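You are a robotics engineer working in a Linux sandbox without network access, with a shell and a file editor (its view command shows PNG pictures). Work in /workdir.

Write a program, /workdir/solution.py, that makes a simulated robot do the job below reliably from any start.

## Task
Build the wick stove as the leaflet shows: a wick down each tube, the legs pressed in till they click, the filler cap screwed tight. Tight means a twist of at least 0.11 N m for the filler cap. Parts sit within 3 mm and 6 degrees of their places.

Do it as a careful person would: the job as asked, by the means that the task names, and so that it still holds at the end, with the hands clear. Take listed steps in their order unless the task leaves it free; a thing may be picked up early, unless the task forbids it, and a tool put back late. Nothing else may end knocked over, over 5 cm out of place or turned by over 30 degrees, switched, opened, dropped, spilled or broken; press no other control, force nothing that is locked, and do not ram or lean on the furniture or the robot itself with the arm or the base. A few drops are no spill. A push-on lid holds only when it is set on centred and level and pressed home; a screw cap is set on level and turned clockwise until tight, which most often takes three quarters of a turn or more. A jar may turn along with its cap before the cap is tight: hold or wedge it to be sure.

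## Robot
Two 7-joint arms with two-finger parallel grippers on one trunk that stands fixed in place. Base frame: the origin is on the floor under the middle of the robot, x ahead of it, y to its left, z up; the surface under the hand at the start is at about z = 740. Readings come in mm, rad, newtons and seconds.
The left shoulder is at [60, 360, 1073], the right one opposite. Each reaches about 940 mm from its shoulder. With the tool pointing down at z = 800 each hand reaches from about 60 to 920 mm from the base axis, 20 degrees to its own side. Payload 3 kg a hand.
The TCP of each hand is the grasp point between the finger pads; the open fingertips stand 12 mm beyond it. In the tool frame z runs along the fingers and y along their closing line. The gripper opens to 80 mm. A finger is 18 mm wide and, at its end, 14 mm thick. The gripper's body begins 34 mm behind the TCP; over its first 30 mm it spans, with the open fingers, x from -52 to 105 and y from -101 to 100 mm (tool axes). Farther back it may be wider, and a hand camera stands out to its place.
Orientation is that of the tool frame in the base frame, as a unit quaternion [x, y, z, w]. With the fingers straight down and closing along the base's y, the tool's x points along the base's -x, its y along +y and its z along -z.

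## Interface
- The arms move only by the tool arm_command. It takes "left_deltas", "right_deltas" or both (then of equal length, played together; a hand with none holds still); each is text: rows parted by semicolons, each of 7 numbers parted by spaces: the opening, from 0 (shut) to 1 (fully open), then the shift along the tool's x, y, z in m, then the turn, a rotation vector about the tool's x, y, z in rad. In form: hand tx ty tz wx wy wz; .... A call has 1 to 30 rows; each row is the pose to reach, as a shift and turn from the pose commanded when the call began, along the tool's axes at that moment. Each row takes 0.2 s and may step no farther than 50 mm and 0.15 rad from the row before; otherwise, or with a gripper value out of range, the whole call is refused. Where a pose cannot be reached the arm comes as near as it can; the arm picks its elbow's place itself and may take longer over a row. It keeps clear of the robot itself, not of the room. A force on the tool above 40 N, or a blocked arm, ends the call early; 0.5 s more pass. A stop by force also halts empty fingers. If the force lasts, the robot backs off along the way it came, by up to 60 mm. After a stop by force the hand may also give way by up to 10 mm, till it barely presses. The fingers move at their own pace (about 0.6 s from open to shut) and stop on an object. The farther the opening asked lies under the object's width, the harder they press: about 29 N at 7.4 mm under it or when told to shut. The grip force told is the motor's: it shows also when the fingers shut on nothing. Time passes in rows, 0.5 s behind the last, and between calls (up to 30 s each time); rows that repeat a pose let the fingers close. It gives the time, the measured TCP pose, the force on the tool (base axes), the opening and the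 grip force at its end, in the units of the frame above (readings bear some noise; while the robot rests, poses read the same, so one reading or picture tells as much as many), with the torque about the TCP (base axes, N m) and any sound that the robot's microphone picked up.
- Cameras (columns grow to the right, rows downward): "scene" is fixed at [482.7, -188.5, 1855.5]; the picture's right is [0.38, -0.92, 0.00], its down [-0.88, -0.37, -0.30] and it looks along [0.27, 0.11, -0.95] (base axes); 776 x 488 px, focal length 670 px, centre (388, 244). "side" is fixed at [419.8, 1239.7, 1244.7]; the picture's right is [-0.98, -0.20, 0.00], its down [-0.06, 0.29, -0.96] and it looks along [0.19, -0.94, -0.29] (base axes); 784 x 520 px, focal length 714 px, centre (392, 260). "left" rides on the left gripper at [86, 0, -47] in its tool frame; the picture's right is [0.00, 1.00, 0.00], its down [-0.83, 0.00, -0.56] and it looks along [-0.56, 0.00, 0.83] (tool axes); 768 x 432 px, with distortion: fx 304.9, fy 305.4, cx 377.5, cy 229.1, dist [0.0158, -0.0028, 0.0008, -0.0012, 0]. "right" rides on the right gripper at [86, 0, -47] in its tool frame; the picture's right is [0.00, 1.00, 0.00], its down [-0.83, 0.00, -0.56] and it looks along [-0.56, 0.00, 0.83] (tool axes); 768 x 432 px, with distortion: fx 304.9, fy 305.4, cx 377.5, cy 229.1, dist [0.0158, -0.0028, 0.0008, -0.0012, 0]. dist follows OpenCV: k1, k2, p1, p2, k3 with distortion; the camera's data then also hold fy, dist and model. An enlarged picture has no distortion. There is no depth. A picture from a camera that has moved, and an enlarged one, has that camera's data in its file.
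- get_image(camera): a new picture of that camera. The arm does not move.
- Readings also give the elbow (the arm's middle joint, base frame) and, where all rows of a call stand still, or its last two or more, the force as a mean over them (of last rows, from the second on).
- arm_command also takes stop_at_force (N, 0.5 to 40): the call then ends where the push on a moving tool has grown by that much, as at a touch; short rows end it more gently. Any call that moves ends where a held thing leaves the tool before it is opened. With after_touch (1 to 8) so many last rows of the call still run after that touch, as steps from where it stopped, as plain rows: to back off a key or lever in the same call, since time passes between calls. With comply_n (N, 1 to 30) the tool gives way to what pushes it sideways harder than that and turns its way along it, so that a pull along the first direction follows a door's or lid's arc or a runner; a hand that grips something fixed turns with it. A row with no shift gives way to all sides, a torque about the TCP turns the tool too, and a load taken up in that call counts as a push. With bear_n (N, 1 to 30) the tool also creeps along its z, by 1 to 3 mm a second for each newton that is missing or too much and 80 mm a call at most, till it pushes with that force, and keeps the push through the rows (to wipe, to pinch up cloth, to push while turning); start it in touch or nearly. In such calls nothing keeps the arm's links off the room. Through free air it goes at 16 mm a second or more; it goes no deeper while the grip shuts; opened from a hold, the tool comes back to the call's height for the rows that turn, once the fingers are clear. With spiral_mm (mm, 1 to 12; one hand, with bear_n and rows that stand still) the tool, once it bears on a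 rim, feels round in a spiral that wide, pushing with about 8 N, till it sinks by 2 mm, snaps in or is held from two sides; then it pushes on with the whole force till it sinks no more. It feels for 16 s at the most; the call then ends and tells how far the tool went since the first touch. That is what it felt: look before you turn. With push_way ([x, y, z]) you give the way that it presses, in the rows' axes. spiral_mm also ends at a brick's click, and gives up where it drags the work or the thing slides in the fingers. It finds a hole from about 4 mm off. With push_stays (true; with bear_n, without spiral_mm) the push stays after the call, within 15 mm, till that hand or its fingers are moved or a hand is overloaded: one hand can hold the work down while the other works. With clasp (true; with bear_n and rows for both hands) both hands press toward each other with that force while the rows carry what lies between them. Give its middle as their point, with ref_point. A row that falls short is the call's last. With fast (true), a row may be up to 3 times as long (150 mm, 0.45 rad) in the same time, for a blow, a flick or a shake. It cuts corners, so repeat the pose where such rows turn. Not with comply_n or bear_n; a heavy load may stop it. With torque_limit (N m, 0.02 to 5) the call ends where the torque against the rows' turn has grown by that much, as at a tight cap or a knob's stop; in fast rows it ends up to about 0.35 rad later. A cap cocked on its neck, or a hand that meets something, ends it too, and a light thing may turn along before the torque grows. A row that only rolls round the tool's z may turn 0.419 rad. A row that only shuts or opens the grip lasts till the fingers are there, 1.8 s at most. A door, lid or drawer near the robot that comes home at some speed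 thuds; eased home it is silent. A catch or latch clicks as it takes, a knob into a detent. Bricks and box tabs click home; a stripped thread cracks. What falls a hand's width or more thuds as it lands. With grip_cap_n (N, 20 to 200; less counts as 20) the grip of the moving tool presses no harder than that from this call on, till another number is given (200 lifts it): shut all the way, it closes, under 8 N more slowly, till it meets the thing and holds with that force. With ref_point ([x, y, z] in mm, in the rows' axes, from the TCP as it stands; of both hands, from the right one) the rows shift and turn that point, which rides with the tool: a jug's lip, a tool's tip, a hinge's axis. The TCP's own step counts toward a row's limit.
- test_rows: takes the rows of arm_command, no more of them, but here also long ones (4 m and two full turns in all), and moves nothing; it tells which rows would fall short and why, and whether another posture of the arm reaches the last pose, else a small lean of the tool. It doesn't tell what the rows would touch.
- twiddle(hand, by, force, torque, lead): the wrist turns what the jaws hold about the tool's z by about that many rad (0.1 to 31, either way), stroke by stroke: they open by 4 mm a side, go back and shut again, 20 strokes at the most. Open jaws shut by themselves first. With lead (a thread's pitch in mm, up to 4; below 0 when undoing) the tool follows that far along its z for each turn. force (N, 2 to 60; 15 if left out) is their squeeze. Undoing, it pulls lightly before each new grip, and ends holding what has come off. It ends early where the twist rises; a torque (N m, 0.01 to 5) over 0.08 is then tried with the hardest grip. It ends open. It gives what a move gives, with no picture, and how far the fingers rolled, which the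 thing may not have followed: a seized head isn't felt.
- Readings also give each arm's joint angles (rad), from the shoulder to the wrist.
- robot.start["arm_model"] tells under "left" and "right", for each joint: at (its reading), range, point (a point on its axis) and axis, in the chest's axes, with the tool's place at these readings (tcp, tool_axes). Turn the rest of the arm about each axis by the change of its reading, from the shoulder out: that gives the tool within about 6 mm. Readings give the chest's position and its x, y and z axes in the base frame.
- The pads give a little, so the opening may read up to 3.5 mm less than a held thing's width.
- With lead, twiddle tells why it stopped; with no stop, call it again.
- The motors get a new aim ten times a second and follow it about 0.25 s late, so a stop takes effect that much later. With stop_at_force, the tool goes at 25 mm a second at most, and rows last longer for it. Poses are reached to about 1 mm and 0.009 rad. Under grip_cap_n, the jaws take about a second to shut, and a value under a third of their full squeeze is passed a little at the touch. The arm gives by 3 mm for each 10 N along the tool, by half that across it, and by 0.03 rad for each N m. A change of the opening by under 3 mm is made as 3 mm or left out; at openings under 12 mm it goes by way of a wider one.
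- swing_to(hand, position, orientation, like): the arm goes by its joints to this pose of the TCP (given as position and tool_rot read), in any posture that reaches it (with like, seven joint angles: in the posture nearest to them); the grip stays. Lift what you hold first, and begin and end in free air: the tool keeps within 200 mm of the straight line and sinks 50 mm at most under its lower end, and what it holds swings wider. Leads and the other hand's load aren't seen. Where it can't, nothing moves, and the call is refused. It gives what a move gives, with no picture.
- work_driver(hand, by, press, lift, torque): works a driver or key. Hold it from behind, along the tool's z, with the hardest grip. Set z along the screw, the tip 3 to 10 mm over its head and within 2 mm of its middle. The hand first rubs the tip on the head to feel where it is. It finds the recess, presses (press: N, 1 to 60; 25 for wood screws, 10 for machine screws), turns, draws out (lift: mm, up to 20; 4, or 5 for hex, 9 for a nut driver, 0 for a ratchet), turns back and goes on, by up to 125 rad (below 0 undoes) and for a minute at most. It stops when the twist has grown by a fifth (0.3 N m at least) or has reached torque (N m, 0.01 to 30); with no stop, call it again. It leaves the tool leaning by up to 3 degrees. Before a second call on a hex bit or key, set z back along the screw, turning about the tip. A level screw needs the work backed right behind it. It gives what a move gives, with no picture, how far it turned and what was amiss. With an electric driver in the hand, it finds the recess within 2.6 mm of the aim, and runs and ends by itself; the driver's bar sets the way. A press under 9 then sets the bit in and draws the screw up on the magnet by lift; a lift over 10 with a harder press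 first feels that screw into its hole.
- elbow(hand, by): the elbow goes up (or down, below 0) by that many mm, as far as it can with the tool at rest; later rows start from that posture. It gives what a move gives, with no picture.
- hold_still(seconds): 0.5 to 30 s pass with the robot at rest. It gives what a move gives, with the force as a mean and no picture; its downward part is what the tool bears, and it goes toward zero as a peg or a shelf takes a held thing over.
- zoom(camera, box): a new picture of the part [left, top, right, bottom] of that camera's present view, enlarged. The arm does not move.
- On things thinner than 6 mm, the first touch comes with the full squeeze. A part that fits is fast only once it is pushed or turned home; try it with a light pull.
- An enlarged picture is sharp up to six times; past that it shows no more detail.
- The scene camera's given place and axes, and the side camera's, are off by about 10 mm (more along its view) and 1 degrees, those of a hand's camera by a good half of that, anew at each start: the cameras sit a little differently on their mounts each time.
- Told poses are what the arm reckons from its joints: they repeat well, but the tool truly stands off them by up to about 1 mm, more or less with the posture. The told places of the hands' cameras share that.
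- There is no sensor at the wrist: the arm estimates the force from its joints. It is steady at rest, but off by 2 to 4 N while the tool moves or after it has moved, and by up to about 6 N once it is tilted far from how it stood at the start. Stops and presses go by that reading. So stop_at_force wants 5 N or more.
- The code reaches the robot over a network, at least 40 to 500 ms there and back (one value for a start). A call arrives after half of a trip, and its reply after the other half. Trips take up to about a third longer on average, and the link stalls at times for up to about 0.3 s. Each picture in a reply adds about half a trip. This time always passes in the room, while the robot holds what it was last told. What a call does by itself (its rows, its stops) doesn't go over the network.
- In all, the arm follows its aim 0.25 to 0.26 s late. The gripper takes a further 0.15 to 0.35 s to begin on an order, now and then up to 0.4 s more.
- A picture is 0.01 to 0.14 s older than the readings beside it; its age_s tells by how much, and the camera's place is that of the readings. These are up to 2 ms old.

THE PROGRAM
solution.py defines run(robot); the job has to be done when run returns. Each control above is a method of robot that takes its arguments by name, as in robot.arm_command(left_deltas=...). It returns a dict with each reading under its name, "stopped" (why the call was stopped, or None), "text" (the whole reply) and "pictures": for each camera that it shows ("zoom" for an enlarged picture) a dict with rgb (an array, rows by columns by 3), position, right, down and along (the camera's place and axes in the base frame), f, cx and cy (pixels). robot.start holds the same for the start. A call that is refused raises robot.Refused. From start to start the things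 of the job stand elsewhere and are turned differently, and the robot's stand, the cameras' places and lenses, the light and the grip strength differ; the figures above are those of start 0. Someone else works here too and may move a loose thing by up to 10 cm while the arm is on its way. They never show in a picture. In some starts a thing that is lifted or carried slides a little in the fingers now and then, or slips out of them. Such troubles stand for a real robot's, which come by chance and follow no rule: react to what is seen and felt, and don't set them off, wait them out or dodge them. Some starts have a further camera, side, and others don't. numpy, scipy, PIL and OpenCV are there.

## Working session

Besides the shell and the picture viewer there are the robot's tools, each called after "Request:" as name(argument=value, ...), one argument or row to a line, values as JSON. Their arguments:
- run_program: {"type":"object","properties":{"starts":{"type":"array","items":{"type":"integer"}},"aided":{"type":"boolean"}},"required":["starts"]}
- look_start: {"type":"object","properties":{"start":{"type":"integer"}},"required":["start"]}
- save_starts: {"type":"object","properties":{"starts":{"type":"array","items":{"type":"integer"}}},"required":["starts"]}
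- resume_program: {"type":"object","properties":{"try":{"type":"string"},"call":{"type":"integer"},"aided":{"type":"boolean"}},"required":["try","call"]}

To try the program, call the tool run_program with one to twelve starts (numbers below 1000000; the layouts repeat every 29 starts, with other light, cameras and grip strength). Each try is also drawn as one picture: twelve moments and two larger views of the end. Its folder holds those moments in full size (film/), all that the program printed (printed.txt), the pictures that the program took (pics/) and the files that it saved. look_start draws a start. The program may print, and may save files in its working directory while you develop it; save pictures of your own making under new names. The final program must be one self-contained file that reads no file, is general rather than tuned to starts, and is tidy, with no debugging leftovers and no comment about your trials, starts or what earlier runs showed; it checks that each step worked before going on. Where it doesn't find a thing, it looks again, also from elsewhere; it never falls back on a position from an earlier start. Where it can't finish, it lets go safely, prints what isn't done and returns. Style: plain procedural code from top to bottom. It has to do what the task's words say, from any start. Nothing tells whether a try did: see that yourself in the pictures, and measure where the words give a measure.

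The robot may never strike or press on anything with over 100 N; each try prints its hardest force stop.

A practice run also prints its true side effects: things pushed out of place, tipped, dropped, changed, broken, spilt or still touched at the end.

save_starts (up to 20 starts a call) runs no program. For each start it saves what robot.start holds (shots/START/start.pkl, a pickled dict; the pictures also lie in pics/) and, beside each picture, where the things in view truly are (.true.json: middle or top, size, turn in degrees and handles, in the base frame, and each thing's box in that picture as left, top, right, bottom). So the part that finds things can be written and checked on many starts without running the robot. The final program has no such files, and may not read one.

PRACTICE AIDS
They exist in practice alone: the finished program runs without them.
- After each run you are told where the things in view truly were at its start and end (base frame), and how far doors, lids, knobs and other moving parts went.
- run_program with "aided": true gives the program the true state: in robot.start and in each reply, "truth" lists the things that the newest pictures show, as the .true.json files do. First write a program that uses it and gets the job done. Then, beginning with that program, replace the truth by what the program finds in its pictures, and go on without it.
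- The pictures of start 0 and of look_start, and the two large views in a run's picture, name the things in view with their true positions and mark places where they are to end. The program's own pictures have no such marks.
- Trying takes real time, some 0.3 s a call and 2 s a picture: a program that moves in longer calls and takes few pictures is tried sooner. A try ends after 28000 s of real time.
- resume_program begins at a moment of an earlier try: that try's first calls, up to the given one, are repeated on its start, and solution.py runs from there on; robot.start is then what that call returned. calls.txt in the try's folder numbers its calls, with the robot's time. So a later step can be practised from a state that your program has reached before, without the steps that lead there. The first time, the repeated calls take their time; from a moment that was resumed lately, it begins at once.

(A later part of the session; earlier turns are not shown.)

```bash
cd /workdir && cat src/h_job.py src/z_dev.py
```

```text
# ---------------------------------------------------------------- handling parts

def grasp(robot, hand, name, grip):
    """Close the fingers on a thing. Tell False, with nothing held, if it turns out to have been moved."""
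    part, stand = PARTS[kind(name)], name if things[name][0] == 'room' else things[name][0]
    aims[:] = [where(name) @ grip]
    way = where(name)[:3, 2] * -np.sign(grip[2, 2]) if name == 'large sleeve' else UP
    back = frame(way * ((outline(name) - aims[0][:3, 3]) @ way + 24).max())
    make_way(robot, hand)
    travel(robot, hand, aloft(hand, back @ where(name) @ grip), part['opening'])
    if not look(robot, hand, stand):
        return False
    move(robot, hand, back @ where(name) @ grip, 15)
    if stand != 'tank' and not look(robot, hand, stand):
        return False
    feel(robot, hand, where(name) @ grip, 8)
    if apart(where(hand), where(name) @ grip) < 4 and abs(set_jaws(robot, hand, 0) - part['width']) < 2.5:
        return True
    set_jaws(robot, hand, part['opening'])
    move(robot, hand, back @ where(hand), 10)
    if name != 'tank':
        lose(name)
    raise Trouble(f'the fingers did not get hold of the {name}')


def pick(robot, name):
    """Lift a part. Give the hand that has it, and the holder and places that this grip suits."""
    for _ in range(6):
        hand, grip, holder, places = plan(name)
        if grasp(robot, hand, name, grip):
            note(name, where(name), hand)
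            heard.clear()
            move(robot, hand, raised(where(hand), 30), 10)
            rise(robot, hand)
            measure_held(robot, hand, name)
            return hand, holder, places
    raise Trouble(f'the {name} does not stay put')


def set_in(robot, hand, name, holder, places):
    """Lower the held part into the handiest of these places, trying a little to each side if it catches."""
    part, misses = PARTS[kind(name)], 0
    for _ in range(10):
        goals = where(holder) @ places @ inverse(things[name][1])
        costs = pose_costs(hand, raised(goals, 2), obstacle_maps(name), part['opening'])
        if costs.min() == np.inf:
            raise Trouble(f'the place for the {name} is out of reach')
        best = np.argmin(costs - 10 * (angle_between(goals, where(hand)) < 0.08))
        aims[:] = [goals[best]]
        travel(robot, hand, raised(goals[best], part['entry'] + 35))
        if measure_held(robot, hand, name) and (holder == 'room' or look(robot, hand, holder)):
            nudge = upright(*polar(0.8 * np.sqrt(misses), 137.5 * misses))
            goal = nudge @ where(holder) @ places[best] @ inverse(things[name][1])
            move(robot, hand, raised(goal, part['entry'] + 8), 8)
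            feel(robot, hand, raised(goal, -3))
            if where(hand)[2, 3] < goal[2, 3] + part['slack'] or 'snap' in heard or holder == 'room':
                return places[best]
            misses += 1
    raise Trouble(f'the {name} does not go in')


def let_go(robot, hand, name):
    set_jaws(robot, hand, PARTS[kind(name)]['opening'])
    rise(robot, hand)


def leave(robot, hand, name, holder, place):
    """Let go of a part that has been set in. One set down leaning on the table has to be looked for again."""
    things[name] = 'nowhere' if holder == 'room' and place[2, 2] < 0.99 else holder, place
    let_go(robot, hand, name)


def press(robot, hand):
    """Push the held leg down, harder each time, until it clicks."""
    for force in (15, 22, 30, 36):
        if 'snap' not in heard:
            feel(robot, hand, raised(where(hand), -force / 2), force)
            move(robot, hand, raised(where(hand), max(0, readings[hand + '_ft_force'][2]) * 0.3))


def grasp_on_tank(robot, name, grips, sweep=0):
    """Take hold of a part on the tank by the handiest of these grips that leaves room to roll by sweep."""
    for _ in range(6):
        poses, maps, opening = where(name) @ grips, obstacle_maps(name), PARTS[kind(name)]['width'] + 9
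        costs = {hand: sum(pose_costs(hand, poses @ upright(yaw=roll), maps, opening) for roll in (0, sweep / 2, sweep))
                 + apart(where(hand), poses) / 30 for hand in SIDES}
        hand = min(SIDES, key=lambda side: costs[side].min())
        if costs[hand].min() < np.inf and grasp(robot, hand, name, grips[costs[hand].argmin()]):
            return hand
    raise Trouble(f'no hand gets at the {name} on the tank')


def screw_cap(robot):
    """Turn the cap clockwise, a quarter turn a grip, until three grips in a row stall at twice the twist asked for."""
    things['cap'] = 'tank', raised(PARTS['cap']['seats'][0], PARTS['cap']['above'])
    hand = grasp_on_tank(robot, 'cap', ALL_ROUND[::18] @ tool_pose((0, 0, 19), np.pi / 4, 0), np.pi / 2)
    start, turned, stalls, lead = where(hand), 0, 0, 3 / (2 * np.pi)
    for _ in range(20):
        before, angles = where(hand), np.linspace(0.13, 1.57, 12)
        stopped = command(robot, hand, raised(before, -angles * lead) @ upright(yaw=angles), torque_limit=0.25)
        turn = yaw_of(inverse(before) @ where(hand))
        set_jaws(robot, hand, 40)
        turned, stalls = turned + turn, stalls + 1 if stopped and turn < 0.4 else 0
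        if stalls == 3 or turned > 20:
            rise(robot, hand)
            return
        move(robot, hand, raised(start, -min(2.5, turned * lead)))
        set_jaws(robot, hand, 0)
    raise Trouble('the cap does not get tight')


def bring_tank_near(robot):
    """Slide and turn the tank by its boss until every open seat is within easy reach."""
    for _ in range(4):
        if stretch(where('tank')) < 0 or 'small sleeve' in held_by('tank'):
            return
        spot = tank_spots()[0]
        slide = stretch(where('tank')) > stretch(spot) + 8 and plan_slide(spot)
        if not slide:
            return
        hand, grip, turning = slide
        if grasp(robot, hand, 'tank', grip):
            command(robot, hand, track(spot, turning)[1:] @ grip)
            moved = where(hand) @ inverse(grip)
            note('tank', upright(*moved[:2, 3], TABLE, yaw_of(moved)))
            let_go(robot, hand, 'tank')
            look(robot, hand, 'tank')


# ---------------------------------------------------------------- the job

def survey(robot):
    """Find the tank, calibrate the cameras on it, and find whatever else is missing and may stand on the table."""
    find(robot, ['tank'])
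    if 'tank' not in known():
        raise Trouble('the tank is nowhere to be seen')
    for hand in SIDES:
        if hand not in mounts:
            calibrate(robot, hand)
    find(robot, [name for name in held_by('nowhere') if where(name)[2, 3] < TABLE + 2 and where(name)[2, 2] > 0.99])


def nearest_seat(name):
    seats = combined(free_seats(name), alike(name))
    return seats[np.argmin(length(middle(name, where('tank') @ seats) - middle(name))
                           + angle_between(where('tank') @ seats, where(name)))]


def recover(robot, name):
    """Find a part that is not where it was thought to be. It may have dropped into its seat by itself."""
    if things[name][0] != 'nowhere':
        raise Trouble(f'the {things[name][0]} is nowhere to be seen')
    seats = raised(nearest_seat(name), (0, 3, 6) if name == 'cap' else [0])
    if length(middle(name)[:2] - middle(name, where('tank') @ seats[0])[:2]) < 15 and sits(robot, name, seats):
        return
    holes = where('tank') @ combined(free_seats(name), raised(np.eye(4), range(0, 45, 4)))
    if kind(name) in BLOCKS:
        block, places = free_holes(name)
        holes = np.vstack([holes, where(block) @ places])
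    find_fallen(robot, name, holes)
    if off_seat(name, nearest_seat(name)) < 2.5:
        things[name] = 'tank', nearest_seat(name)


def fit_part(robot, name):
    """Take a part to its seat and make sure of it. Tell False if it could only be set down better for now."""
    if name not in known():
        recover(robot, name)
    if things[name][0] != 'tank':
        bring_tank_near(robot)
        hand, holder, places = pick(robot, name)
        place = set_in(robot, hand, name, holder, places)
        if kind(name) == 'leg' and holder == 'tank':
            press(robot, hand)
        leave(robot, hand, name, holder, place)
        if holder != 'tank':
            return False
    if name == 'cap':
        screw_cap(robot)
    if kind(name) == 'leg' and 'snap' not in heard:
        hand = grasp_on_tank(robot, name, combined(ALL_ROUND, PARTS['leg']['grips'][:2]))
        press(robot, hand)
        let_go(robot, hand, name)
    if not sits(robot, name, [nearest_seat(name)]) or kind(name) == 'leg' and 'snap' not in heard:
        raise Trouble(f'the {name} is not home')
    return True


def set_aside(robot, hand, name):
    """Put a held part down out of the way; failing that, lower it until it touches."""
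    for holder, places in list(destinations(name, obstacle_maps(name)))[1:]:
        try:
            if held_by(hand) and len(places):
                leave(robot, hand, name, holder, set_in(robot, hand, name, holder, places))
        except (Trouble, robot.Refused) as trouble:
            print(trouble)
    if held_by(hand):
        feel(robot, hand, raised(where(hand), TABLE - 3 - outline(name)[:, 2].min()))
        lose(name)
        let_go(robot, hand, name)


def free_hands(robot):
    for hand in SIDES:
        for name in held_by(hand):
            set_aside(robot, hand, name)
        if not openings[hand]:
            set_jaws(robot, hand, min(80, readings[hand + '_width'] + 12))
        rise(robot, hand)


def run(robot):
    for record in (mounts, heard, aims, shunned):
        record.clear()
    readings.update(robot.start)
    openings.update(left=80, right=80)
    things.update({name: ('nowhere', upright(700, 0, TABLE)) for name in SHAPES if name not in BLOCKS})
    things.update({name: ('wick block', upright(x, y, 6)) for name, (x, y) in zip(WICKS, WICK_HOLES)})
    things.update({name: ('leg block', upright(x, y, 6)) for name, (x, y) in zip(LEGS, LEG_HOLES)})
    todo, tries = list(ORDER), dict.fromkeys(ORDER, 0)
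    while todo and tries[todo[0]] < 12:
        tries[todo[0]] += 1
        try:
            free_hands(robot)
            survey(robot)
            if fit_part(robot, todo[0]):
                tries[todo.pop(0)] = 0
                shunned.clear()
        except (Trouble, robot.Refused) as trouble:
            print(trouble)
            shunned.extend(aims)
            # The sleeves stand loose, so they are checked again after any trouble.
            todo = [name for name in ORDER if name in todo or name.endswith('sleeve')]
    try:
        free_hands(robot)
        for hand in SIDES:
            park(robot, hand)
    except (Trouble, robot.Refused) as trouble:
        print(trouble)
    print('Not done: ' + ', '.join(todo) if todo else 'The stove is built.')


# ---------------- development harness (not part of the final program) ----------------
import pickle as _pk, copy as _cp, traceback as _tb, time as _tm, builtins as _bi
_L = dict(views=[], truth=None, log=open('trace.txt', 'w'), n=0, tag='', hook=None)
_TN = {'tank': 'stove tank', 'ring': 'pan ring', 'large sleeve': 'large burner sleeve', 'small sleeve': 'small burner sleeve',
       'cap': 'filler cap', 'leg block': 'leg block', 'wick block': 'wick block', 'wick': 'cotton wick', 'leg': 'stove leg'}
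def _t(*a): _bi.print('%3d %6.1f' % (_L['n'], readings.get('t', 0)), *a, file=_L['log'], flush=True)
def print(*a): _t('PRINT', *a); _bi.print('#%d' % _L['n'], *[str(x)[:700] for x in a])
def _r(x, n=1): return np.round(np.array(x, float), n).tolist()
def _state(): return dict(things=_cp.deepcopy(things), mounts=dict(mounts), openings=dict(openings), heard=set(heard),
                          readings={k: v for k, v in readings.items() if k not in ('pictures', 'truth')})
class _Robot:
    def __init__(s, r): s._r = r; s.start = r.start; s.Refused = r.Refused
    def __getattr__(s, name):
        def f(**k):
            r = getattr(s._r, name)(**k); _L['n'] += 1
            if r.get('pictures'): _L['truth'] = r.get('truth')
            else:
                h = k.get('hand') or ('left' if 'left_deltas' in k else 'right')
                if h + '_position' in r:
                    st = [x.name for x in _tb.extract_stack()[:-1] if x.name not in ('command', 'f', 'run', '_run', 'fit_part', '<module>')][-3:]
                    _t('/'.join(st), h[0], r[h + '_position'], 'F', r[h + '_ft_force'], 'Mz', r[h + '_moment'][2], 'w', r[h + '_width'], 'g', r[h + '_grasp_force'],
                       'q', _r(r[h + '_joint angles']), 'STOP ' + r['stopped'] if r['stopped'] else '', *[l for l in r['text'].split('\n') if 'heard' in l])
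            return r
        return f
def _true(name):
    c = middle(name); T = [t for t in _L['truth'] or [] if t['name'] == _TN[kind(name)]]
    if not T: return None, None
    t = min(T, key=lambda t: length(t['centre'] - c)); return t, t['centre'] - c
def _err(name):
    if name not in known(): return 'lost'
    t, e = _true(name)
    return 'at %s tilt %.0f' % (_r(middle(name), 0), np.degrees(np.arccos(where(name)[2, 2].clip(-1, 1)))) + (' true-est %s tilt %s' % (_r(e), t['tilt']) if t else '')
_take = take_view
def take_view(robot, hand, points=None):
    v = _take(robot, hand, points)
    _L['views'].append(dict(n=_L['n'], hand=hand, truth=_L['truth'], tag='', stack=[x.name for x in _tb.extract_stack()[-6:-1]], **_state()))
    return v
def _wrap(fn, i, show=False):
    def f(*a, **k):
        t0 = _tm.process_time(); r = fn(*a, **k)
        if 'search' not in [x.name for x in _tb.extract_stack()]:
            (print if show else _t)('  ' + fn.__name__, a[i], '' if r is None else _r(r, 2), _err(a[i]), '%.0fs' % (_tm.process_time() - t0))
        return r
    return f
settle, search, search_fallen, sits = (_wrap(f, 1) for f in (settle, search, search_fallen, sits))
measure_held, find_fallen = _wrap(measure_held, 2), _wrap(find_fallen, 1, True)
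_plan = plan
def plan(name):
    t0 = _tm.process_time(); r = _plan(name); g = r[1]
    _t('  plan', name, r[0], 'tilt %.0f' % np.degrees(np.arctan2(g[0, 2], -g[2, 2])), r[2], _r(np.unique(r[3][:, 2, 2].round(1))), '%.1fs' % (_tm.process_time() - t0))
    return r
_recover = recover
def recover(robot, name):
    if 'truth' in robot.start:
        robot.get_image(camera='scene')
        print(' truly', [(t['centre'], t['tilt']) for t in _L['truth'] or [] if t['name'] == _TN[kind(name)] and (t['tilt'] > 3 or kind(name) not in BLOCKS)])
    _recover(robot, name)
_run = run
def run(robot):
    t0 = _tm.process_time()
    try: _run(_Robot(robot))
    except Exception: print(_tb.format_exc()[-700:])
    _pk.dump(_L['views'], open('views.pkl', 'wb')); print('cpu %.0f s, %d views' % (_tm.process_time() - t0, len(_L['views'])))
```

```bash
cd /workdir && cat src/e_sight.py src/f_look.py
```

```text
# ---------------------------------------------------------------- fitting shapes to pictures

CAMERA = np.array([[0, -0.827, -0.562, 86], [1, 0, 0, 0], [0, -0.562, 0.827, -47], [0, 0, 0, 1]])
# How freely a fit may shift a thing along x, y and z, and turn it about them.
ON_TABLE = (10, 10, 0, 0, 0, 0.1)
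ANY_WAY = (20, 20, 20, 0.1, 0.1, 0.1)
IN_HAND = (1.5, 1, 1.5, 0.01, 0.02, 0.02)
IN_SEAT = (1, 1, 3, 0.02, 0.02, 0.02)


def take_view(robot, hand, points=None):
    """A picture from a hand's camera, enlarged to these points if there are any."""
    lens = robot.start['pictures'][hand]
    size = np.array(lens['rgb'].shape[1::-1])
    low, high = 0 * size, size
    if points is not None:
        points = apply(inverse(where(hand) @ CAMERA @ mounts.get(hand, np.eye(4))), points)
        pixels = points[:, :2] / points[:, 2:].clip(20) * lens['f'] + (lens['cx'], lens['cy'])
        low, high = (pixels.min(0) - 25).clip(0, size - 80), (pixels.max(0) + 25).clip(80, size)
    return make_view(hand, robot.zoom(camera=hand, box=[int(value) for value in (*low, *high)])['pictures']['zoom'])


def make_view(hand, picture):
    axes = np.c_[picture['right'], picture['down'], picture['along']]
    red, green, blue = cv2.split(np.float32(picture['rgb']) + 20)
    half = readings[hand + '_width'] / 2
    fingers = [(x, side * (half + y), 0, radius, bottom, top) for side in (1, -1) for x, y, radius, bottom, top
               in ((-6, 4.5, 4, -9, 13), (6, 4.5, 4, -9, 13), (0, 11, 10.5, -9, 13), (0, 15, 14, -40, -9))]
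    return dict(hand=hand, tool=where(hand), fingers=fingers,
                camera=frame(picture['position'], turn_of(axes)) @ mounts.get(hand, np.eye(4)),
                f=picture['f'], centre=np.float32([picture['cx'], picture['cy']]),
                tones=cv2.merge([(red + green + blue) / 3, 1.5 * (red - green), 1.2 * (green - blue)]))


def project(view, edges, poses):
    """The edges' pixels, their normals in the picture, and their points in the camera's axes."""
    seen_from, edges = np.float32(inverse(view['camera']) @ poses), np.float32(edges)
    points, tangents = apply(seen_from, edges[:, :3]), edges[:, 3:6] @ seen_from[..., :3, :3].swapaxes(-1, -2)
    normals = unit(np.cross(points, tangents))
    points += normals * edges[:, 6:]
    return points[..., :2] / points[..., 2:].clip(1) * view['f'] + view['centre'], unit(normals[..., :2]), points


def framed(view, pixels):
    return ((pixels > 3) & (pixels < np.array(view['tones'].shape[1::-1]) - 4)).all(-1)


def sample(image, pixels):
    return cv2.remap(image, np.float32(pixels), None, cv2.INTER_LINEAR, borderMode=cv2.BORDER_REPLICATE)


def behind(view, points, pose, solids):
    camera = inverse(pose) @ view['camera']
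    eye, rays = camera[:3, 3], points @ camera[:3, :3].T
    hidden = np.zeros(len(points), bool)
    for x, y, inner, outer, bottom, top in solids:
        offset = eye[:2] - (x, y)
        ends = np.sort(((bottom + 0.2, top - 0.2) - eye[2:]) / (rays[:, 2:] + 1e-9)).clip(0, 1)
        nearest = (-rays[:, :2] @ offset / (length(rays[:, :2]) ** 2 + 1e-9)).clip(*ends.T)
        radii = length(offset + np.c_[ends, nearest][..., None] * rays[:, None, :2])
        hidden |= (ends[:, 0] < ends[:, 1]) & (radii.min(1) < outer - 0.3) & (radii.max(1) > inner + 0.3)
    return hidden


def in_sight(view, edges, pose):
    """Those of the edges that neither the fingers nor any known thing hides."""
    pixels, _, points = project(view, edges, pose)
    shown = framed(view, pixels) & ~behind(view, points, view['tool'], view['fingers'])
    for name in known():
        shown &= ~behind(view, points, where(name), SHAPES[kind(name)]['solids'])
    return edges[shown]


def edges_of(name, whole=False):
    """The edges of a thing in its own axes; with whole, also those of the parts that sit in it."""
    rows = []
    for member in family(name) if whole else [name]:
        pose, edges = inverse(where(name)) @ where(member), SHAPES[kind(member)]['edges']
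        rows.append(np.c_[apply(pose, edges[:, :3]), edges[:, 3:6] @ pose[:3, :3].T, edges[:, 6]])
    return np.vstack(rows)


def thinned(rows, count):
    return rows[np.unique(np.linspace(0, len(rows) - 1, count).astype(int))]


def edge_offsets(view, pixels, normals, reach):
    """How far along each normal the picture has a like edge, and whether it has one within reach."""
    blur = max(0.8, reach / 8)
    tones = cv2.GaussianBlur(view['tones'], (0, 0), blur)
    offsets = np.linspace(-reach, reach, 33)
    spots = pixels[:, None] + normals[:, None] * offsets[:, None]
    light = sample(tones, spots)[..., 0].mean(1, keepdims=True)
    across, along = [length(sample(tones, spots + step) - sample(tones, spots - step)) / light
                     for step in (0.7 * blur * normals[:, None], 0.7 * blur * normals[:, None, ::-1] * (1, -1))]
    before, here, after = across[:, :-2], across[:, 1:-1], across[:, 2:]
    peaks = (here >= before) & (here > after) & (here > np.maximum(0.03, 1.7 * along[:, 1:-1]))
    exact = offsets[1:-1] + peaks * reach / 32 * (before - after) / np.minimum(before - 2 * here + after, -1e-6)
    best = np.arange(len(pixels)), np.argmax(peaks * np.sqrt(here) * np.exp(-(exact / reach) ** 2), 1)
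    return exact[best], peaks[best]


def misfit(view, edges, pose, pivot, reach):
    """Per edge: how a shift and turn about the pivot moves it, how far off it is, if it is seen, and a pixel's size."""
    pixels, normals, points = project(view, edges, pose)
    grain = points[:, 2] / view['f']
    offsets, found = edge_offsets(view, pixels, normals, max(2, reach / grain.mean()))
    camera = inverse(pivot) @ view['camera']
    pulls = np.c_[normals, -(normals * points[:, :2]).sum(1) / points[:, 2]] @ camera[:3, :3].T
    return np.c_[pulls, np.cross(apply(camera, points), pulls)], offsets * grain, found, grain


def fit(views, name, freedom, reaches=(2.5, 1.5, 1, 0.8), pivot=None, whole=False):
    """Move a thing's noted pose onto its edges in the pictures. Give the share of them that match, and their count."""
    pivot = frame(middle(name)) if pivot is None else pivot
    sights = [(view, in_sight(view, edges_of(name, whole), where(name))) for view in views]
    sights = [(view, edges) for view, edges in sights if len(edges) >= 12]
    if not sights:
        return 0, 0
    stiffness, total = (np.array(freedom) + 1e-6) ** -2.0, np.zeros(6)
    for reach in reaches:
        misfits = [misfit(view, edges, where(name), pivot, reach) for view, edges in sights]
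        slopes, offsets, found, grain = map(np.concatenate, zip(*misfits))
        step, noise = np.zeros(6), np.maximum(0.7 * grain, reach / 3)
        for _ in range(5):
            weighted = slopes.T * found / (noise ** 2 + (offsets - slopes @ step) ** 2) / 4
            step = np.linalg.solve(weighted @ slopes + np.diag(stiffness), weighted @ offsets - stiffness * total)
        total += step
        note(name, pivot @ frame(step[:3], step[3:]) @ inverse(pivot) @ where(name))
    return np.mean(found & (abs(offsets - slopes @ step) < np.maximum(grain, 0.5))), len(found)


def agreement(view, edges, poses, tolerance):
    """For each of many poses, how well the picture's edges run along the shape's."""
    depth = np.median(project(view, edges, thinned(poses, 50))[2][..., 2])
    blur = max(0.8, 0.4 * tolerance * view['f'] / max(depth, 80))
    tones = cv2.GaussianBlur(view['tones'], (0, 0), blur)
    gx, gy = cv2.Sobel(tones, -1, 1, 0, scale=blur / 8), cv2.Sobel(tones, -1, 0, 1, scale=blur / 8)
    xx, yy, xy = (gx * gx).sum(2), (gy * gy).sum(2), (gx * gy).sum(2)
    ways = cv2.merge([xx - yy, 2 * xy]) / (xx + yy + (0.025 * tones[..., 0]) ** 2)[..., None]
    ways = cv2.GaussianBlur(ways, (0, 0), blur)
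    ways[[0, -1]] = ways[:, [0, -1]] = 0
    scores = []
    for batch in np.array_split(poses, 1 + len(poses) // 2000):
        pixels, normals, _ = project(view, edges, batch)
        (nx, ny), (cosine, sine) = normals.T, sample(ways, pixels).T
        scores.append((cosine * (nx * nx - ny * ny) + sine * 2 * nx * ny).mean(0))
    return np.concatenate(scores)


def best_poses(views, edges, poses, tolerance, count):
    """The poses that agree best with most of the views, the best first."""
    if not len(poses):
        return poses
    scores = np.median([agreement(view, edges, poses, tolerance) for view in views], 0)
    return poses[np.argsort(-scores)[:count]]


def colour_mask(view, name):
    """Where the picture has the colour of this thing."""
    _, low, high = COLOURS[kind(name)]
    light, red, yellow = cv2.split(cv2.GaussianBlur(view['tones'], (0, 0), 1))
    colours = cv2.merge([light / np.median(light), red / light, yellow / light])
    return np.float32(((colours > low) & (colours < high)).all(2))


def colour_fits(view, name):
    if kind(name) not in COLOURS:
        return True
    pixels = project(view, in_sight(view, COLOURS[kind(name)][0], where(name)), where(name))[0]
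    return len(pixels) > 0 and sample(colour_mask(view, name), pixels[None]).mean() > 0.45


# ---------------------------------------------------------------- finding things in pictures

def settle(view, name, span, turn):
    """Fit a thing that is within span and turn of its noted pose, at the same height."""
    calibrated, centre = view['hand'] in mounts, centre_of(name)
    edges = in_sight(view, edges_of(name, True), where(name))
    if len(edges) < 20:
        return 0, 0
    yaws, lifts = np.arange(-turn, turn + 0.01, 0.05), [0] if calibrated else range(-24, 25, 6)
    poses = poses_around(where(name) @ centre, span, 3, yaws, lifts) @ inverse(centre)
    note(name, best_poses([view], edges, best_poses([view], thinned(edges, 60), poses, 3, 1000), 3, 1)[0])
    if not calibrated:
        fit([view], name, ANY_WAY, (5, 4, 3))
    return fit([view], name, ON_TABLE if calibrated else ANY_WAY, whole=name.endswith('block'))


def find_neck(view):
    """Of the three ways in which the tank fits the picture, take the one that puts the filler neck right."""
    pose, scores = where('tank'), []
    name, mark = ('cap', edges_of('cap')) if 'cap' in held_by('tank') else ('tank', NECK)
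    for third in range(3):
        note('tank', pose @ upright(yaw=third * 2 * np.pi / 3))
        edges = in_sight(view, mark, where(name))
        scores.append(agreement(view, edges, where(name)[None], 1)[0] if len(edges) > len(NECK) / 2 else 0)
    note('tank', pose @ upright(yaw=np.argmax(scores) * 2 * np.pi / 3))
    return max(scores) > 0.4


def search(view, name):
    """Look all over the picture for a thing that stands upright on the table, and note where it is."""
    repeats, heights, before = SHAPES[kind(name)]['repeats'], height_map(name), things[name]
    note(name, upright(*view['camera'][:2, 3], TABLE, yaw_of(before[1])), 'room')
    edges = edges_of(name, True)
    edges = edges[edges[:, 2] > 12]
    poses = poses_around(where(name), 600, 5, np.arange(-1.55, 1.6, 0.1) if repeats == 2 else [0])
    tops = project(view, np.array([[0, 0, edges[:, 2].max(), 1, 0, 0, 0]]), poses)[0][:, 0]
    poses = poses[framed(view, tops) & (clearance(heights, poses[:, None, :3, 3]) > -1)]
    poses = best_poses([view], thinned(edges, 300), best_poses([view], thinned(edges, 30), poses, 5, 8000), 5, 8000)
    best, best_support = before, 0.62
    for pose in distinct(poses, 4):
        note(name, pose)
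        support, count = settle(view, name, 6, 0.1 if repeats in (0, 2) else np.pi / 3)
        support *= min(1, count / (0.4 * len(edges_of(name)))) * colour_fits(view, name)
        if support > best_support and (name != 'tank' or find_neck(view)):
            best, best_support = things[name], support
    things[name] = best
    return best is not before


def distinct(poses, count):
    """The first few poses that differ from each other."""
    chosen = []
    while len(poses) and len(chosen) < count:
        chosen.append(poses[0])
        poses = poses[apart(poses, poses[0]) + 30 * length(poses[:, :3, 2] - poses[0, :3, 2]) > 15]
    return chosen


def resting_poses(name, spot, span=160, step=4):
    """The poses near a spot in which a fallen part could have come to rest, on the table or on other things."""
    slopes, ways = np.arange(0, 181, 7.5), np.radians(np.arange(0, 360, 7.5))
    turns, points = combined(upright(yaw=ways), sloped(slopes)), skin(name)
    size, rim = 2 * span // step, 120 // step
    xs, ys = (spot[axis] - span + step * np.arange(-rim, size + rim) for axis in (0, 1))
    ground = np.float32(-clearance(height_map(name), grid(xs, ys, 0)[:, None])).reshape(len(ys), len(xs))
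    windows = np.lib.stride_tricks.sliding_window_view(ground, (size, size))
    levels = []
    for turn in turns:
        x, y, z = np.float32(apply(turn, points)).T
        under = windows[np.int32(np.round(y / step)) + rim, np.int32(np.round(x / step)) + rim]
        levels.append((under - z[:, None, None]).max(0))
    levels = np.reshape(levels, (len(ways), len(slopes), -1))
    stable = levels < minimum_filter(levels, (1, 3, 1)) + 0.3
    stable[16 if SHAPES[kind(name)]['repeats'] else 1:, [0, -1]] = False
    way, slope, cell = np.nonzero(stable)
    poses = np.float32(turns)[way * len(slopes) + slope]
    poses[:, :3, 3] = grid(xs[rim:-rim], ys[rim:-rim], 0)[cell] + np.outer(levels[stable], UP)
    return poses @ np.float32(inverse(centre_of(name)))


def search_fallen(views, name, poses):
    """Of these poses, note the one in which the part best fits the views, and tell whether there is one."""
    spots, edges, centre = thinned(COLOURS[kind(name)][0], 6), edges_of(name), centre_of(name)
    masks, shares = [colour_mask(view, name) for view in views], []
    for batch in np.array_split(poses, 1 + len(poses) // 20000):
        shares += [np.median([sample(mask, project(view, spots, batch)[0]).mean(1)
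                              for view, mask in zip(views, masks)], 0)]
    poses = best_poses(views, thinned(edges, 40), poses[np.concatenate(shares) > 0.3], 4, 3000)
    nudges = np.random.default_rng(0).normal(size=(500, 6)) * (2, 2, 2, 0.07, 0.07, 0.7 * (name == 'ring'))
    nudges = centre @ frame(nudges[:, :3], nudges[:, 3:] * (1, 1, 0)) @ upright(yaw=nudges[:, 5]) @ inverse(centre)
    best, most = things[name], 0
    for pose in distinct(best_poses(views, edges, poses, 4, 3000), 6):
        pose = best_poses(views, edges, pose @ nudges, 2.5, 1)[0]
        for end in ends(name):
            note(name, pose @ end, 'room')
            fit(views, name, ANY_WAY, (4, 3))
            support, count = fit(views, name, ANY_WAY)
            if support > 0.6 and count >= 30 and (support - 0.55) * count > most:
                best, most = things[name], (support - 0.55) * count
    things[name] = best
    return most > 0


# ---------------------------------------------------------------- looking

LOOKOUTS = [('left', 620, 230), ('right', 620, -230), ('left', 780, 300), ('right', 760, -300),
            ('left', 560, 420), ('left', 560, 60), ('right', 560, -380), ('right', 730, -60)]


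def find(robot, names, hands=tuple(SIDES)):
    """Go from lookout to lookout until these things are seen standing on the table."""
    for hand, x, y in LOOKOUTS:
        if hand in hands and set(names) - set(known()):
            make_way(robot, hand)
            travel(robot, hand, facing(hand, (x, y, TABLE + 350), 36), None if held_by(hand) else 80)
            view = take_view(robot, hand)
            for name in names:
                if name not in known():
                    search(view, name)


def look(robot, hand, name):
    """Measure a thing on the table anew. Give the view if it still is where it was noted; else look for it."""
    before = where(name)
    view = take_view(robot, hand, outline(name))
    if settle(view, name, 9 if hand in mounts else 30, 0.1)[0] >= 0.55:
        return view if length(middle(name) - middle(name, before)) < 4 or hand not in mounts else None
    note(name, before, 'nowhere')
    if before[2, 2] > 0.99 and before[2, 3] < TABLE + 2 and not search(take_view(robot, hand), name):
        find(robot, [name], list(mounts) or [hand])
    if name not in known():
        raise Trouble(f'the {name} is not where it was')
    return None


def calibrate(robot, hand):
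    """Work out how the hand's camera sits on its mount, from views of the tank from three sides."""
    sightings, plate = [], upright(z=100)
    make_way(robot, hand)
    for tilt, swivel, back, height in ((30, 0, 35, 200), (0, 90, 0, 205), (0, 180, 0, 205)):
        spot = where('tank')[:3, 3] + UP * height
        spot[:2] -= unit(spot[:2] - shoulder(hand)[:2]) * back
        travel(robot, hand, within_reach(hand, facing(hand, spot, tilt, swivel)), 80)
        view = look(robot, hand, 'tank')
        if not view:
            raise Trouble('the tank has moved')
        sightings.append((view['camera'], inverse(view['camera']) @ where('tank') @ plate))
    guess = [0, 0, 0, 0, 0, 0, *where('tank')[:2, 3], yaw_of(where('tank'))]
    result = least_squares(mismatch, guess, x_scale='jac', args=(sightings, plate))
    if abs(result.fun).max() > 1.5:
        raise Trouble(f'the views of the tank from the {hand} camera do not agree')
    mounts[hand] = frame(result.x[:3], result.x[3:6])
    note('tank', upright(*result.x[6:8], TABLE, result.x[8]))


def mismatch(values, sightings, plate):
    back = inverse(upright(*values[6:8], TABLE, values[8]) @ plate)
    errors = [back @ camera @ frame(values[:3], values[3:6]) @ seen for camera, seen in sightings]
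    return np.ravel([(*error[:3, 3], *turn_of(error) * 200) for error in errors])


def measure_held(robot, hand, name):
    """Measure how a part sits in the fingers. Tell whether it still sits about as noted."""
    tool, before = where(hand), where(name)
    view = take_view(robot, hand, np.vstack([outline(name), outline(name) - 15 * UP]))
    sags = tool @ sloped(np.arange(-36, 37, 1.5)) @ things[name][1]
    slid = combined(raised(np.eye(4), np.arange(-32, 6)), sags if name in ('ring', 'large sleeve') else before[None])
    results = []
    for pose, doubt in ((before, 0), (best_poses([view], edges_of(name), slid, 1, 1)[0], 0.04)):
        note(name, pose)
        support, _ = fit([view], name, IN_HAND, (3, 2, 1.5, 1, 0.7), tool)
        results.append((support - doubt, where(name)))
    support, pose = max(results, key=lambda result: result[0])
    note(name, pose if support > 0.5 else before)
    if support < 0.3:
        raise Trouble(f'the {name} is not seen in the fingers')
    return apart(before, where(name)) < 5 and angle_between(before, where(name)) < 0.08


def lookouts_at(hand, spot):
    """Tool poses that show a spot from three sides."""
    ahead = upright(*spot[:2], TABLE, bearing(hand, spot))
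    return [within_reach(hand, aloft(hand, facing(hand, apply(ahead, [offset])[0], tilt)), 10)
            for offset, tilt in (((-100, -100, 0), 36), ((-100, 100, 0), 36), ((40, 0, 0), 10))]


def views_of(robot, spot, span):
    hand, views = nearer_hand(spot), []
    make_way(robot, hand)
    for pose in lookouts_at(hand, spot):
        travel(robot, hand, pose, 80)
        views.append(take_view(robot, hand, spot + grid((-span, span), (-span, span), (-20, 20))))
    return views


def find_fallen(robot, name, holes):
    """Look for a part that may lie any way up or stand in one of these holes, first where it was last."""
    last = np.r_[middle(name)[:2], TABLE]
    spots = grid((660, 900), range(-450, 600, 260), TABLE)
    for spot in [last, *spots[np.argsort(length(spots - last))]]:
        if search_fallen(views_of(robot, spot, 200), name, np.vstack([resting_poses(name, spot), holes])):
            spot, guess = middle(name), where(name)
            views = views_of(robot, spot, length(skin(name)).max())
            if search_fallen(views, name, np.vstack([resting_poses(name, spot, 12, 2), [guess]])):
                x, y, z = where(name)[:3, 2]
                if not SHAPES[kind(name)]['repeats']:
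                    note(name, upright(*where(name)[:3, 3], np.arctan2(y, x)) @ sloped(np.degrees(np.arccos(z))))
                gap = clearance(height_map(name), apply(where(name) @ centre_of(name), skin(name)))
                note(name, raised(where(name), -gap if abs(gap) < 2 else 0))
                return
            note(name, frame(last), 'nowhere')
    raise Trouble(f'the {name} is nowhere to be seen')


def sits(robot, name, seats):
    """Tell whether a part is seen in one of these seats on the tank, from where a hand is or else from other sides."""
    spot = middle(name, where('tank') @ seats[0])
    hand = min(SIDES, key=lambda side: length(where(side)[:3, 3] - spot))
    for attempt in range(4):
        things[name] = 'tank', seats[0]
        if attempt or length(where(hand)[:2, 3] - spot[:2]) > 80 or not easy(hand, where(hand)):
            make_way(robot, hand)
            travel(robot, hand, lookouts_at(hand, middle('tank'))[attempt - 1], 80)
        view = look(robot, hand, 'tank')
        for seat in seats if view else []:
            things[name] = 'tank', seat
            support, count = fit([view], name, IN_SEAT)
            if support > 0.66 and count >= 20 and off_seat(name, seat) < 2.7:
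                return True
    lose(name)
    return False


def off_seat(name, seats):
    """How far a part is from each of these seats on the tank; 2 degrees of lean count as 1 mm."""
    seats = where('tank') @ seats
    lean = np.degrees(length(seats[..., :3, 2] - where(name)[:3, 2]))
    turn = np.degrees(angle_between(seats, where(name))) if SHAPES[kind(name)]['repeats'] else lean
    return np.maximum(length(middle(name, seats) - middle(name)), turn / 2)
```

```bash
cd /workdir && cat tools/tr.sh tools/off.py; ls runs; ls runs/015_start0; cat runs/015_start0/printed.txt | cut -c1-220
```

```text
# usage: tr.sh run from to
awk -v a=$2 -v b=$3 '$1>=a && $1<=b' runs/$1/trace.txt | sed -e 's/stopped in row [0-9]* ([a-z]* hand): //; s/; the commanded pose now lies on the row.s line, as far along as the tool got//; s/; the commanded pose is now the measured one//; s/the force on the tool changed by as much as was asked/force/; s/q \[[^]]*\]//; s/<module>\///; s/fit_part\///; s/\.[0-9]\([],]\)/\1/g; s/bring_tank_near/btn/; s/Mz [-0-9.]* //; s/, /,/g; s/  */ /g' | cut -c1-${4:-170}
"""offline access to logged views:  exec(open('tools/off.py').read())"""
import sys,glob,json,pickle,os,copy,time
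exec(''.join(open(f).read() for f in sorted(glob.glob('/workdir/src/[a-y]_*.py'))))
np.set_printoptions(precision=2,suppress=True,linewidth=200)
TN={'tank':'stove tank','ring':'pan ring','large sleeve':'large burner sleeve','small sleeve':'small burner sleeve','cap':'filler cap','leg block':'leg block','wick block':'wick block','wick':'cotton wick','leg':'stove leg'}
HH={'tank':52,'ring':15.5,'large sleeve':35,'small sleeve':36,'cap':11,'leg block':15,'wick block':13,'wick':31.5,'leg':65.5}
def logged(run):
    V=pickle.load(open('/workdir/runs/%s/views.pkl'%run,'rb')); fs=sorted(glob.glob('/workdir/runs/%s/pics/*_zoom.png'%run),key=lambda f:int(os.path.basename(f).split('_')[0]))
    for v,f in zip(V,fs[len(fs)-len(V):] if len(fs)>=len(V) else fs): v['file']=f; v['run']=run
    return [v for v in V if 'file' in v]
def load(L):
    things.clear(); things.update(copy.deepcopy(L['things'])); mounts.clear(); mounts.update(L['mounts']); readings.update(L['readings'])
    c=json.load(open(L['file'][:-4]+'.json')); c['rgb']=cv2.imread(L['file'])[:,:,::-1].copy(); v=make_view(L['hand'],c); v['rgb']=c['rgb']; return v
def true(L,name):
    c=middle(name); T=[t for t in L['truth'] or [] if t['name']==TN[kind(name)]]
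    if not T: return None,None
    t=min(T,key=lambda t:length(t['centre']-c)); return t,t['centre']-c
def overlay(v,names,img=None,col=(255,0,255),gamma=.8,label=None):
    if img is None: img=(255*(v['rgb']/255.)**gamma).astype(np.uint8)
    for name in names:
        if name not in known(): continue
        px,n,_=project(v,in_sight(v,edges_of(name),where(name)),where(name))
        for p,m in zip(px,n):
            t=np.array([m[1],-m[0]])*2
            cv2.line(img,tuple(np.round((p-t)*16).astype(int).tolist()),tuple(np.round((p+t)*16).astype(int).tolist()),col,1,cv2.LINE_AA,4)
    if label: cv2.putText(img,label,(5,22),0,.7,(0,255,255),2)
    return img
def sheet(ims,cols,out='/workdir/tmp/a.png',scale=1):
    ims=[cv2.resize(i,None,fx=scale,fy=scale,interpolation=cv2.INTER_AREA) for i in ims]
    h=max(i.shape[0] for i in ims);w=max(i.shape[1] for i in ims)
    M=np.zeros(((len(ims)+cols-1)//cols*h,cols*w,3),np.uint8)
    for k,i in enumerate(ims): M[k//cols*h:k//cols*h+i.shape[0],k%cols*w:k%cols*w+i.shape[1]]=i
    cv2.imwrite(out,M[:,:,::-1])
def tagged(run,name,tag,d=0):
    V=logged(run); return V[[i for i,v in enumerate(V) if v['tag']==(name,tag)][0]+d]
002_start0
003_start0
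004_start0
005_start10
006_start10
007_start10
008_start10
009_start10
010_start1
011_start1
011_start11
011_start13
011_start14
011_start2
011_start3
011_start4
011_start5
011_start6
011_start7
011_start8
011_start9
012_start10
013_start1
014_start0
014_start2
014_start3
014_start4
014_start5
014_start7
014_start8
014_start9
015_start0
calls.txt
film
film.png
pics
printed.txt
solution.py
trace.txt
views.pkl
#135 the left arm did not get there: stopped in row 4 (left hand): the held thing left the tool; the commanded pose is now the measured one
#136 the cap slipped out of the left hand
#139  truly [([676.0, 327.0, 751.0], 0)]
#151   find_fallen cap  at [676.0, 327.0, 751.0] tilt 1 true-est [0.4, -0.1, -0.2] tilt 0 24s
#208  truly [([721.0, 360.0, 751.0], 0)]
#222   find_fallen cap  at [721.0, 360.0, 751.0] tilt 1 true-est [-0.0, -0.1, -0.1] tilt 0 20s
#277  truly [([720.0, 360.0, 751.0], 0)]
#289   find_fallen cap  at [719.0, 360.0, 751.0] tilt 1 true-est [0.6, 0.1, -0.3] tilt 0 19s
#668 the right arm did not get there: out of its reach
#669 the right arm did not get there: out of its reach
#669 the place for the leg 2 is out of reach
#679  truly []
#697   find_fallen leg 2  at [962.0, -153.0, 856.0] tilt 0 true-est [0.3, -0.3, -0.3] tilt 0 37s
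#718 the right arm did not get there: out of its reach
#742 The stove is built.
#742 cpu 225 s, 195 views
```

View /workdir/start0/pics/000_scene.png

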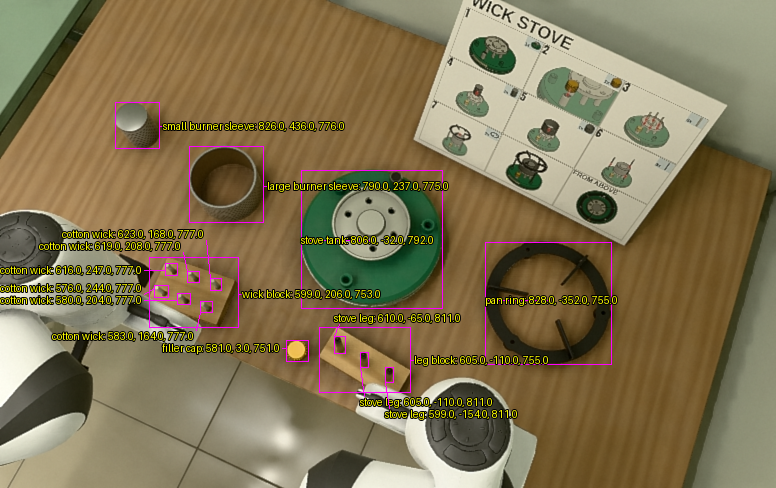

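```bash
cd /workdir && grep "settle tank\|search tank" runs/015_start0/trace.txt | awk '{print $1,$3,$4,$5,$6,$7,$8,$9,$10}' | awk '{k=$7 $8; if (k!=p) print; p=k}' | cut -c1-100 | head -60; grep " plan " runs/015_start0/trace.txt | cut -c1-100
```

```text
8 search tank 1.0 at [807.0, -35.0, 782.0] tilt
12 settle tank [0.93, 775.0] at [810.0, -34.0, 800.0]
15 settle tank [0.89, 606.0] at [810.0, -24.0, 797.0]
17 settle tank [0.91, 676.0] at [799.0, -28.0, 797.0]
21 settle tank [0.93, 778.0] at [804.0, -34.0, 783.0]
25 settle tank [0.88, 682.0] at [803.0, -26.0, 786.0]
29 settle tank [0.92, 691.0] at [812.0, -28.0, 786.0]
38 settle tank [0.92, 710.0] at [807.0, -32.0, 792.0]
45 settle tank [0.9, 709.0] at [777.0, -13.0, 792.0]
54 settle tank [0.9, 734.0] at [778.0, -13.0, 792.0]
63 settle tank [0.89, 723.0] at [779.0, -13.0, 792.0]
65 settle tank [0.9, 732.0] at [778.0, -13.0, 792.0]
72 settle tank [0.88, 724.0] at [778.0, -20.0, 792.0]
92 settle tank [0.88, 734.0] at [777.0, -20.0, 792.0]
99 settle tank [0.89, 724.0] at [778.0, -20.0, 792.0]
117 settle tank [0.89, 726.0] at [778.0, -19.0, 792.0]
119 settle tank [0.89, 728.0] at [778.0, -20.0, 792.0]
126 settle tank [0.9, 728.0] at [778.0, -19.0, 792.0]
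161 settle tank [0.88, 728.0] at [779.0, -20.0, 792.0]
170 settle tank [0.89, 726.0] at [779.0, -19.0, 792.0]
179 settle tank [0.88, 728.0] at [778.0, -19.0, 792.0]
188 settle tank [0.89, 731.0] at [777.0, -19.0, 792.0]
234 settle tank [0.89, 735.0] at [776.0, -19.0, 792.0]
243 settle tank [0.89, 729.0] at [777.0, -20.0, 792.0]
250 settle tank [0.9, 726.0] at [777.0, -19.0, 792.0]
259 settle tank [0.89, 726.0] at [776.0, -20.0, 792.0]
292 settle tank [0.9, 642.0] at [777.0, -19.0, 792.0]
299 settle tank [0.17, 642.0] at [781.0, -19.0, 792.0]
300 search tank 1.0 at [778.0, -18.0, 792.0] tilt
302 settle tank [0.89, 721.0] at [778.0, -18.0, 792.0]
309 settle tank [0.91, 716.0] at [778.0, -20.0, 792.0]
311 settle tank [0.92, 720.0] at [778.0, -21.0, 792.0]
318 settle tank [0.91, 719.0] at [779.0, -21.0, 792.0]
320 settle tank [0.91, 723.0] at [778.0, -21.0, 792.0]
327 settle tank [0.91, 720.0] at [779.0, -21.0, 792.0]
341 settle tank [0.91, 428.0] at [779.0, -20.0, 792.0]
348 settle tank [0.89, 542.0] at [779.0, -21.0, 792.0]
422 settle tank [0.9, 682.0] at [778.0, -21.0, 792.0]
462 settle tank [0.9, 672.0] at [779.0, -21.0, 792.0]
469 settle tank [0.9, 670.0] at [778.0, -28.0, 792.0]
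479 search tank 1.0 at [778.0, -28.0, 792.0] tilt
481 settle tank [0.9, 614.0] at [778.0, -28.0, 792.0]
488 settle tank [0.4, 613.0] at [777.0, -28.0, 792.0]
489 search tank 1.0 at [777.0, -28.0, 792.0] tilt
503 settle tank [0.91, 585.0] at [777.0, -28.0, 792.0]
508 settle tank [0.91, 565.0] at [777.0, -29.0, 792.0]
521 settle tank [0.93, 518.0] at [777.0, -28.0, 792.0]
529 settle tank [0.91, 588.0] at [777.0, -29.0, 792.0]
536 settle tank [0.9, 587.0] at [787.0, -68.0, 792.0]
550 settle tank [0.92, 575.0] at [787.0, -67.0, 792.0]
586 settle tank [0.91, 630.0] at [788.0, -67.0, 792.0]
591 settle tank [0.92, 628.0] at [787.0, -67.0, 792.0]
604 settle tank [0.93, 446.0] at [788.0, -67.0, 792.0]
641 settle tank [0.91, 246.0] at [787.0, -68.0, 792.0]
673 settle tank [0.06, 361.0] at [777.0, -60.0, 792.0]
674 search tank 1.0 at [873.0, -118.0, 792.0] tilt
676 settle tank [0.78, 345.0] at [873.0, -119.0, 792.0]
699 settle tank [0.82, 280.0] at [873.0, -118.0, 792.0]
712 settle tank [0.82, 281.0] at [873.0, -119.0, 792.0]
721 settle tank [0.74, 238.0] at [873.0, -118.0, 792.0]
 72  164.9   plan cap left tilt 15 room [1.0] 0.8s
126  274.4   plan cap left tilt 15 room [1.0] 1.0s
188  409.4   plan cap left tilt 15 room [1.0] 1.2s
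259  568.7   plan cap left tilt 15 room [1.0] 1.0s
327  711.3   plan cap left tilt 15 tank [1.0] 0.2s
440  931.9   plan wick 1 left tilt 20 tank [-1.0, 1.0] 0.5s
489 1028.8   plan wick 2 left tilt 10 tank [-1.0, 1.0] 0.3s
508 1062.1   plan wick 3 left tilt 20 tank [-1.0, 1.0] 0.3s
536 1113.3   plan wick 4 left tilt 10 tank [-1.0, 1.0] 0.3s
555 1144.0   plan wick 5 left tilt 20 tank [-1.0, 1.0] 0.3s
573 1170.7   plan wick 6 left tilt 20 tank [-1.0, 1.0] 0.4s
591 1197.2   plan small sleeve left tilt 20 tank [1.0] 0.4s
609 1227.9   plan large sleeve left tilt 20 tank [-1.0, 1.0] 0.3s
627 1257.0   plan leg 1 right tilt 20 tank [1.0] 0.3s
649 1290.3   plan leg 2 right tilt 20 tank [1.0] 0.3s
699 1393.0   plan leg 3 right tilt 30 tank [1.0] 0.3s
724 1427.8   plan ring right tilt -10 tank [1.0] 0.2s
```

```bash
cd /workdir && bash tools/tr.sh 015_start0 660 672 200; bash tools/tr.sh 015_start0 712 722 200
```

```text
660 1306.5 set_in/travel/move r [864,-123,943] F [-1,0,2] w 10.8 g 29.0 
661 1307.9 measure_held leg 2 1.0 at [865,-124,910] tilt 0 true-est [0,0,-0] tilt 0 0s
662 1307.9 settle tank [0.93,260] at [787,-68,792] tilt 0 true-est [-0,0,0] tilt 0 0s
663 1307.9 _run_code/set_in/move r [863,-124,918] F [-2,-0,2] w 10.8 g 28.7 
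664 1310.2 _run_code/set_in/feel r [863,-124,891] F [-0,-1,2] w 10.8 g 28.8 STOP force
665 1313.0 _run_code/press/feel r [864,-123,891] F [-0,-1,12] w 10.8 g 28.7 
666 1314.5 _run_code/press/move r [864,-123,891] F [-0,-1,8] w 10.8 g 29.1 
667 1315.3 _run_code/press/feel r [863,-124,889] F [-4,-3,21] w 10.8 g 29.4 heard: snap
668 1316.8 _run_code/press/move r [863,-124,889] F [-2,-2,13] w 10.8 g 28.5 
668 1317.6 PRINT the right arm did not get there: out of its reach
669 1317.6 travel/rise/move r [864,-124,1030] F [-1,-0,-9] w 10.8 g 29.2 
669 1320.8 PRINT the right arm did not get there: out of its reach
669 1320.8 PRINT the place for the leg 2 is out of reach
670 1320.8 free_hands/set_aside/feel r [864,-124,990] F [-0,-0,-8] w 10.8 g 28.8 STOP force
671 1323.7 set_aside/let_go/set_jaws r [864,-123,990] F [-2,-0,1] w 25.9 g 0.0 heard: thud
672 1325.1 sits/travel/move r [814,-57,988] F [-1,1,1] w 79.9 g 0.0 
712 1413.2 settle tank [0.82,281] at [873,-119,792] tilt 0 true-est [-0,-0,-0] tilt 0 0s
713 1413.2 _run_code/set_in/move r [857,-24,918] F [-0,0,1] w 10.8 g 29.1 
714 1415.4 _run_code/set_in/feel r [858,-24,891] F [-1,-2,6] w 10.8 g 28.7 
715 1418.2 _run_code/press/feel r [857,-24,890] F [-2,-1,14] w 10.8 g 28.6 heard: snap
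716 1419.4 _run_code/press/move r [857,-24,890] F [-3,-1,9] w 10.8 g 29.2 
717 1420.4 leave/let_go/set_jaws r [857,-24,890] F [-0,0,1] w 25.9 g 0.1 
718 1422.2 let_go/rise/move r [857,-24,951] F [-0,-1,1] w 25.9 g 0.1 
718 1423.7 PRINT the right arm did not get there: out of its reach
719 1423.7 free_hands/rise/move r [857,-23,958] F [-0,-1,1] w 25.9 g 0.0 
720 1424.5 sits/travel/move r [843,-127,955] F [-2,-0,2] w 79.6 g 0.1 
721 1426.0 settle tank [0.74,238] at [873,-118,792] tilt 0 true-est [-0,0,0] tilt 0 0s
721 1426.0 sits small sleeve 1.0 at [874,-119,871] tilt 0 true-est [-0,-0,-0] tilt 0 0s
722 1426.0 settle tank [0.71,249] at [873,-118,792] tilt 0 true-est [-0,0,-0] tilt 0 0s
722 1426.0 sits large sleeve 1.0 at [875,-119,870] tilt 0 true-est [-0,0,-0] tilt 0 0s
```

```bash
cd /workdir && awk '$1>=713 && $1<=719' runs/015_start0/trace.txt | cut -c1-200; grep -E "^ *(714|715|716|717|718|719|720)\b" runs/015_start0/calls.txt | cut -c1-420; grep -n "commanded\|def command" -A3 src_v1/*.py | head -50
```

```text
713 1413.2 _run_code/set_in/move r [857.9, -24.7, 918.0] F [-0.6, 0.9, 1.5] Mz -0.02 w 10.8 g 29.1 q [0.3, 1.1, 0.3, 1.0, -0.7, 0.7, -2.3] 
714 1415.4 _run_code/set_in/feel r [858.0, -24.4, 891.5] F [-1.5, -2.4, 6.4] Mz -0.06 w 10.8 g 28.7 q [0.3, 1.1, 0.3, 1.0, -0.7, 0.7, -2.3] 
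715 1418.2 _run_code/press/feel r [857.6, -24.5, 890.0] F [-2.4, -1.8, 14.9] Mz -0.03 w 10.8 g 28.6 q [0.3, 1.1, 0.3, 1.0, -0.7, 0.7, -2.3]  heard: snap
716 1419.4 _run_code/press/move r [857.8, -24.5, 890.0] F [-3.5, -1.9, 9.1] Mz -0.02 w 10.8 g 29.2 q [0.3, 1.1, 0.3, 1.0, -0.7, 0.7, -2.3] 
717 1420.4 leave/let_go/set_jaws r [857.7, -24.6, 890.0] F [-0.3, 0.1, 1.5] Mz -0.05 w 25.9 g 0.1 q [0.3, 1.1, 0.3, 1.0, -0.7, 0.7, -2.3] 
718 1422.2 let_go/rise/move r [857.5, -24.1, 951.4] F [-0.5, -1.1, 1.9] Mz 0.02 w 25.9 g 0.1 q [0.3, 1.0, 0.3, 1.0, -0.7, 0.8, -2.4] 
718 1423.7 PRINT the right arm did not get there: out of its reach
719 1423.7 free_hands/rise/move r [857.7, -23.9, 958.4] F [-0.4, -1.3, 1.2] Mz 0.06 w 25.9 g 0.0 q [0.3, 1.0, 0.3, 1.0, -0.7, 0.8, -2.4] 
714 1418.2 s arm_command
715 1419.4 s arm_command
716 1420.4 s arm_command
717 1422.2 s arm_command
718 1423.7 s arm_command
719 1424.5 s arm_command
720 1426.0 s arm_command
src_v1/d_arm.py:40:def command(robot, hand, poses, **options):
src_v1/d_arm.py-41-    back = inverse(where(hand))
src_v1/d_arm.py-42-    rows = [(openings[hand] / 80, *(back @ pose)[:3, 3] / 1000, *turn_of(back @ pose)) for pose in poses]
src_v1/d_arm.py-43-    text = ';'.join(' '.join(f'{value:.6f}' for value in row) for row in rows)
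```

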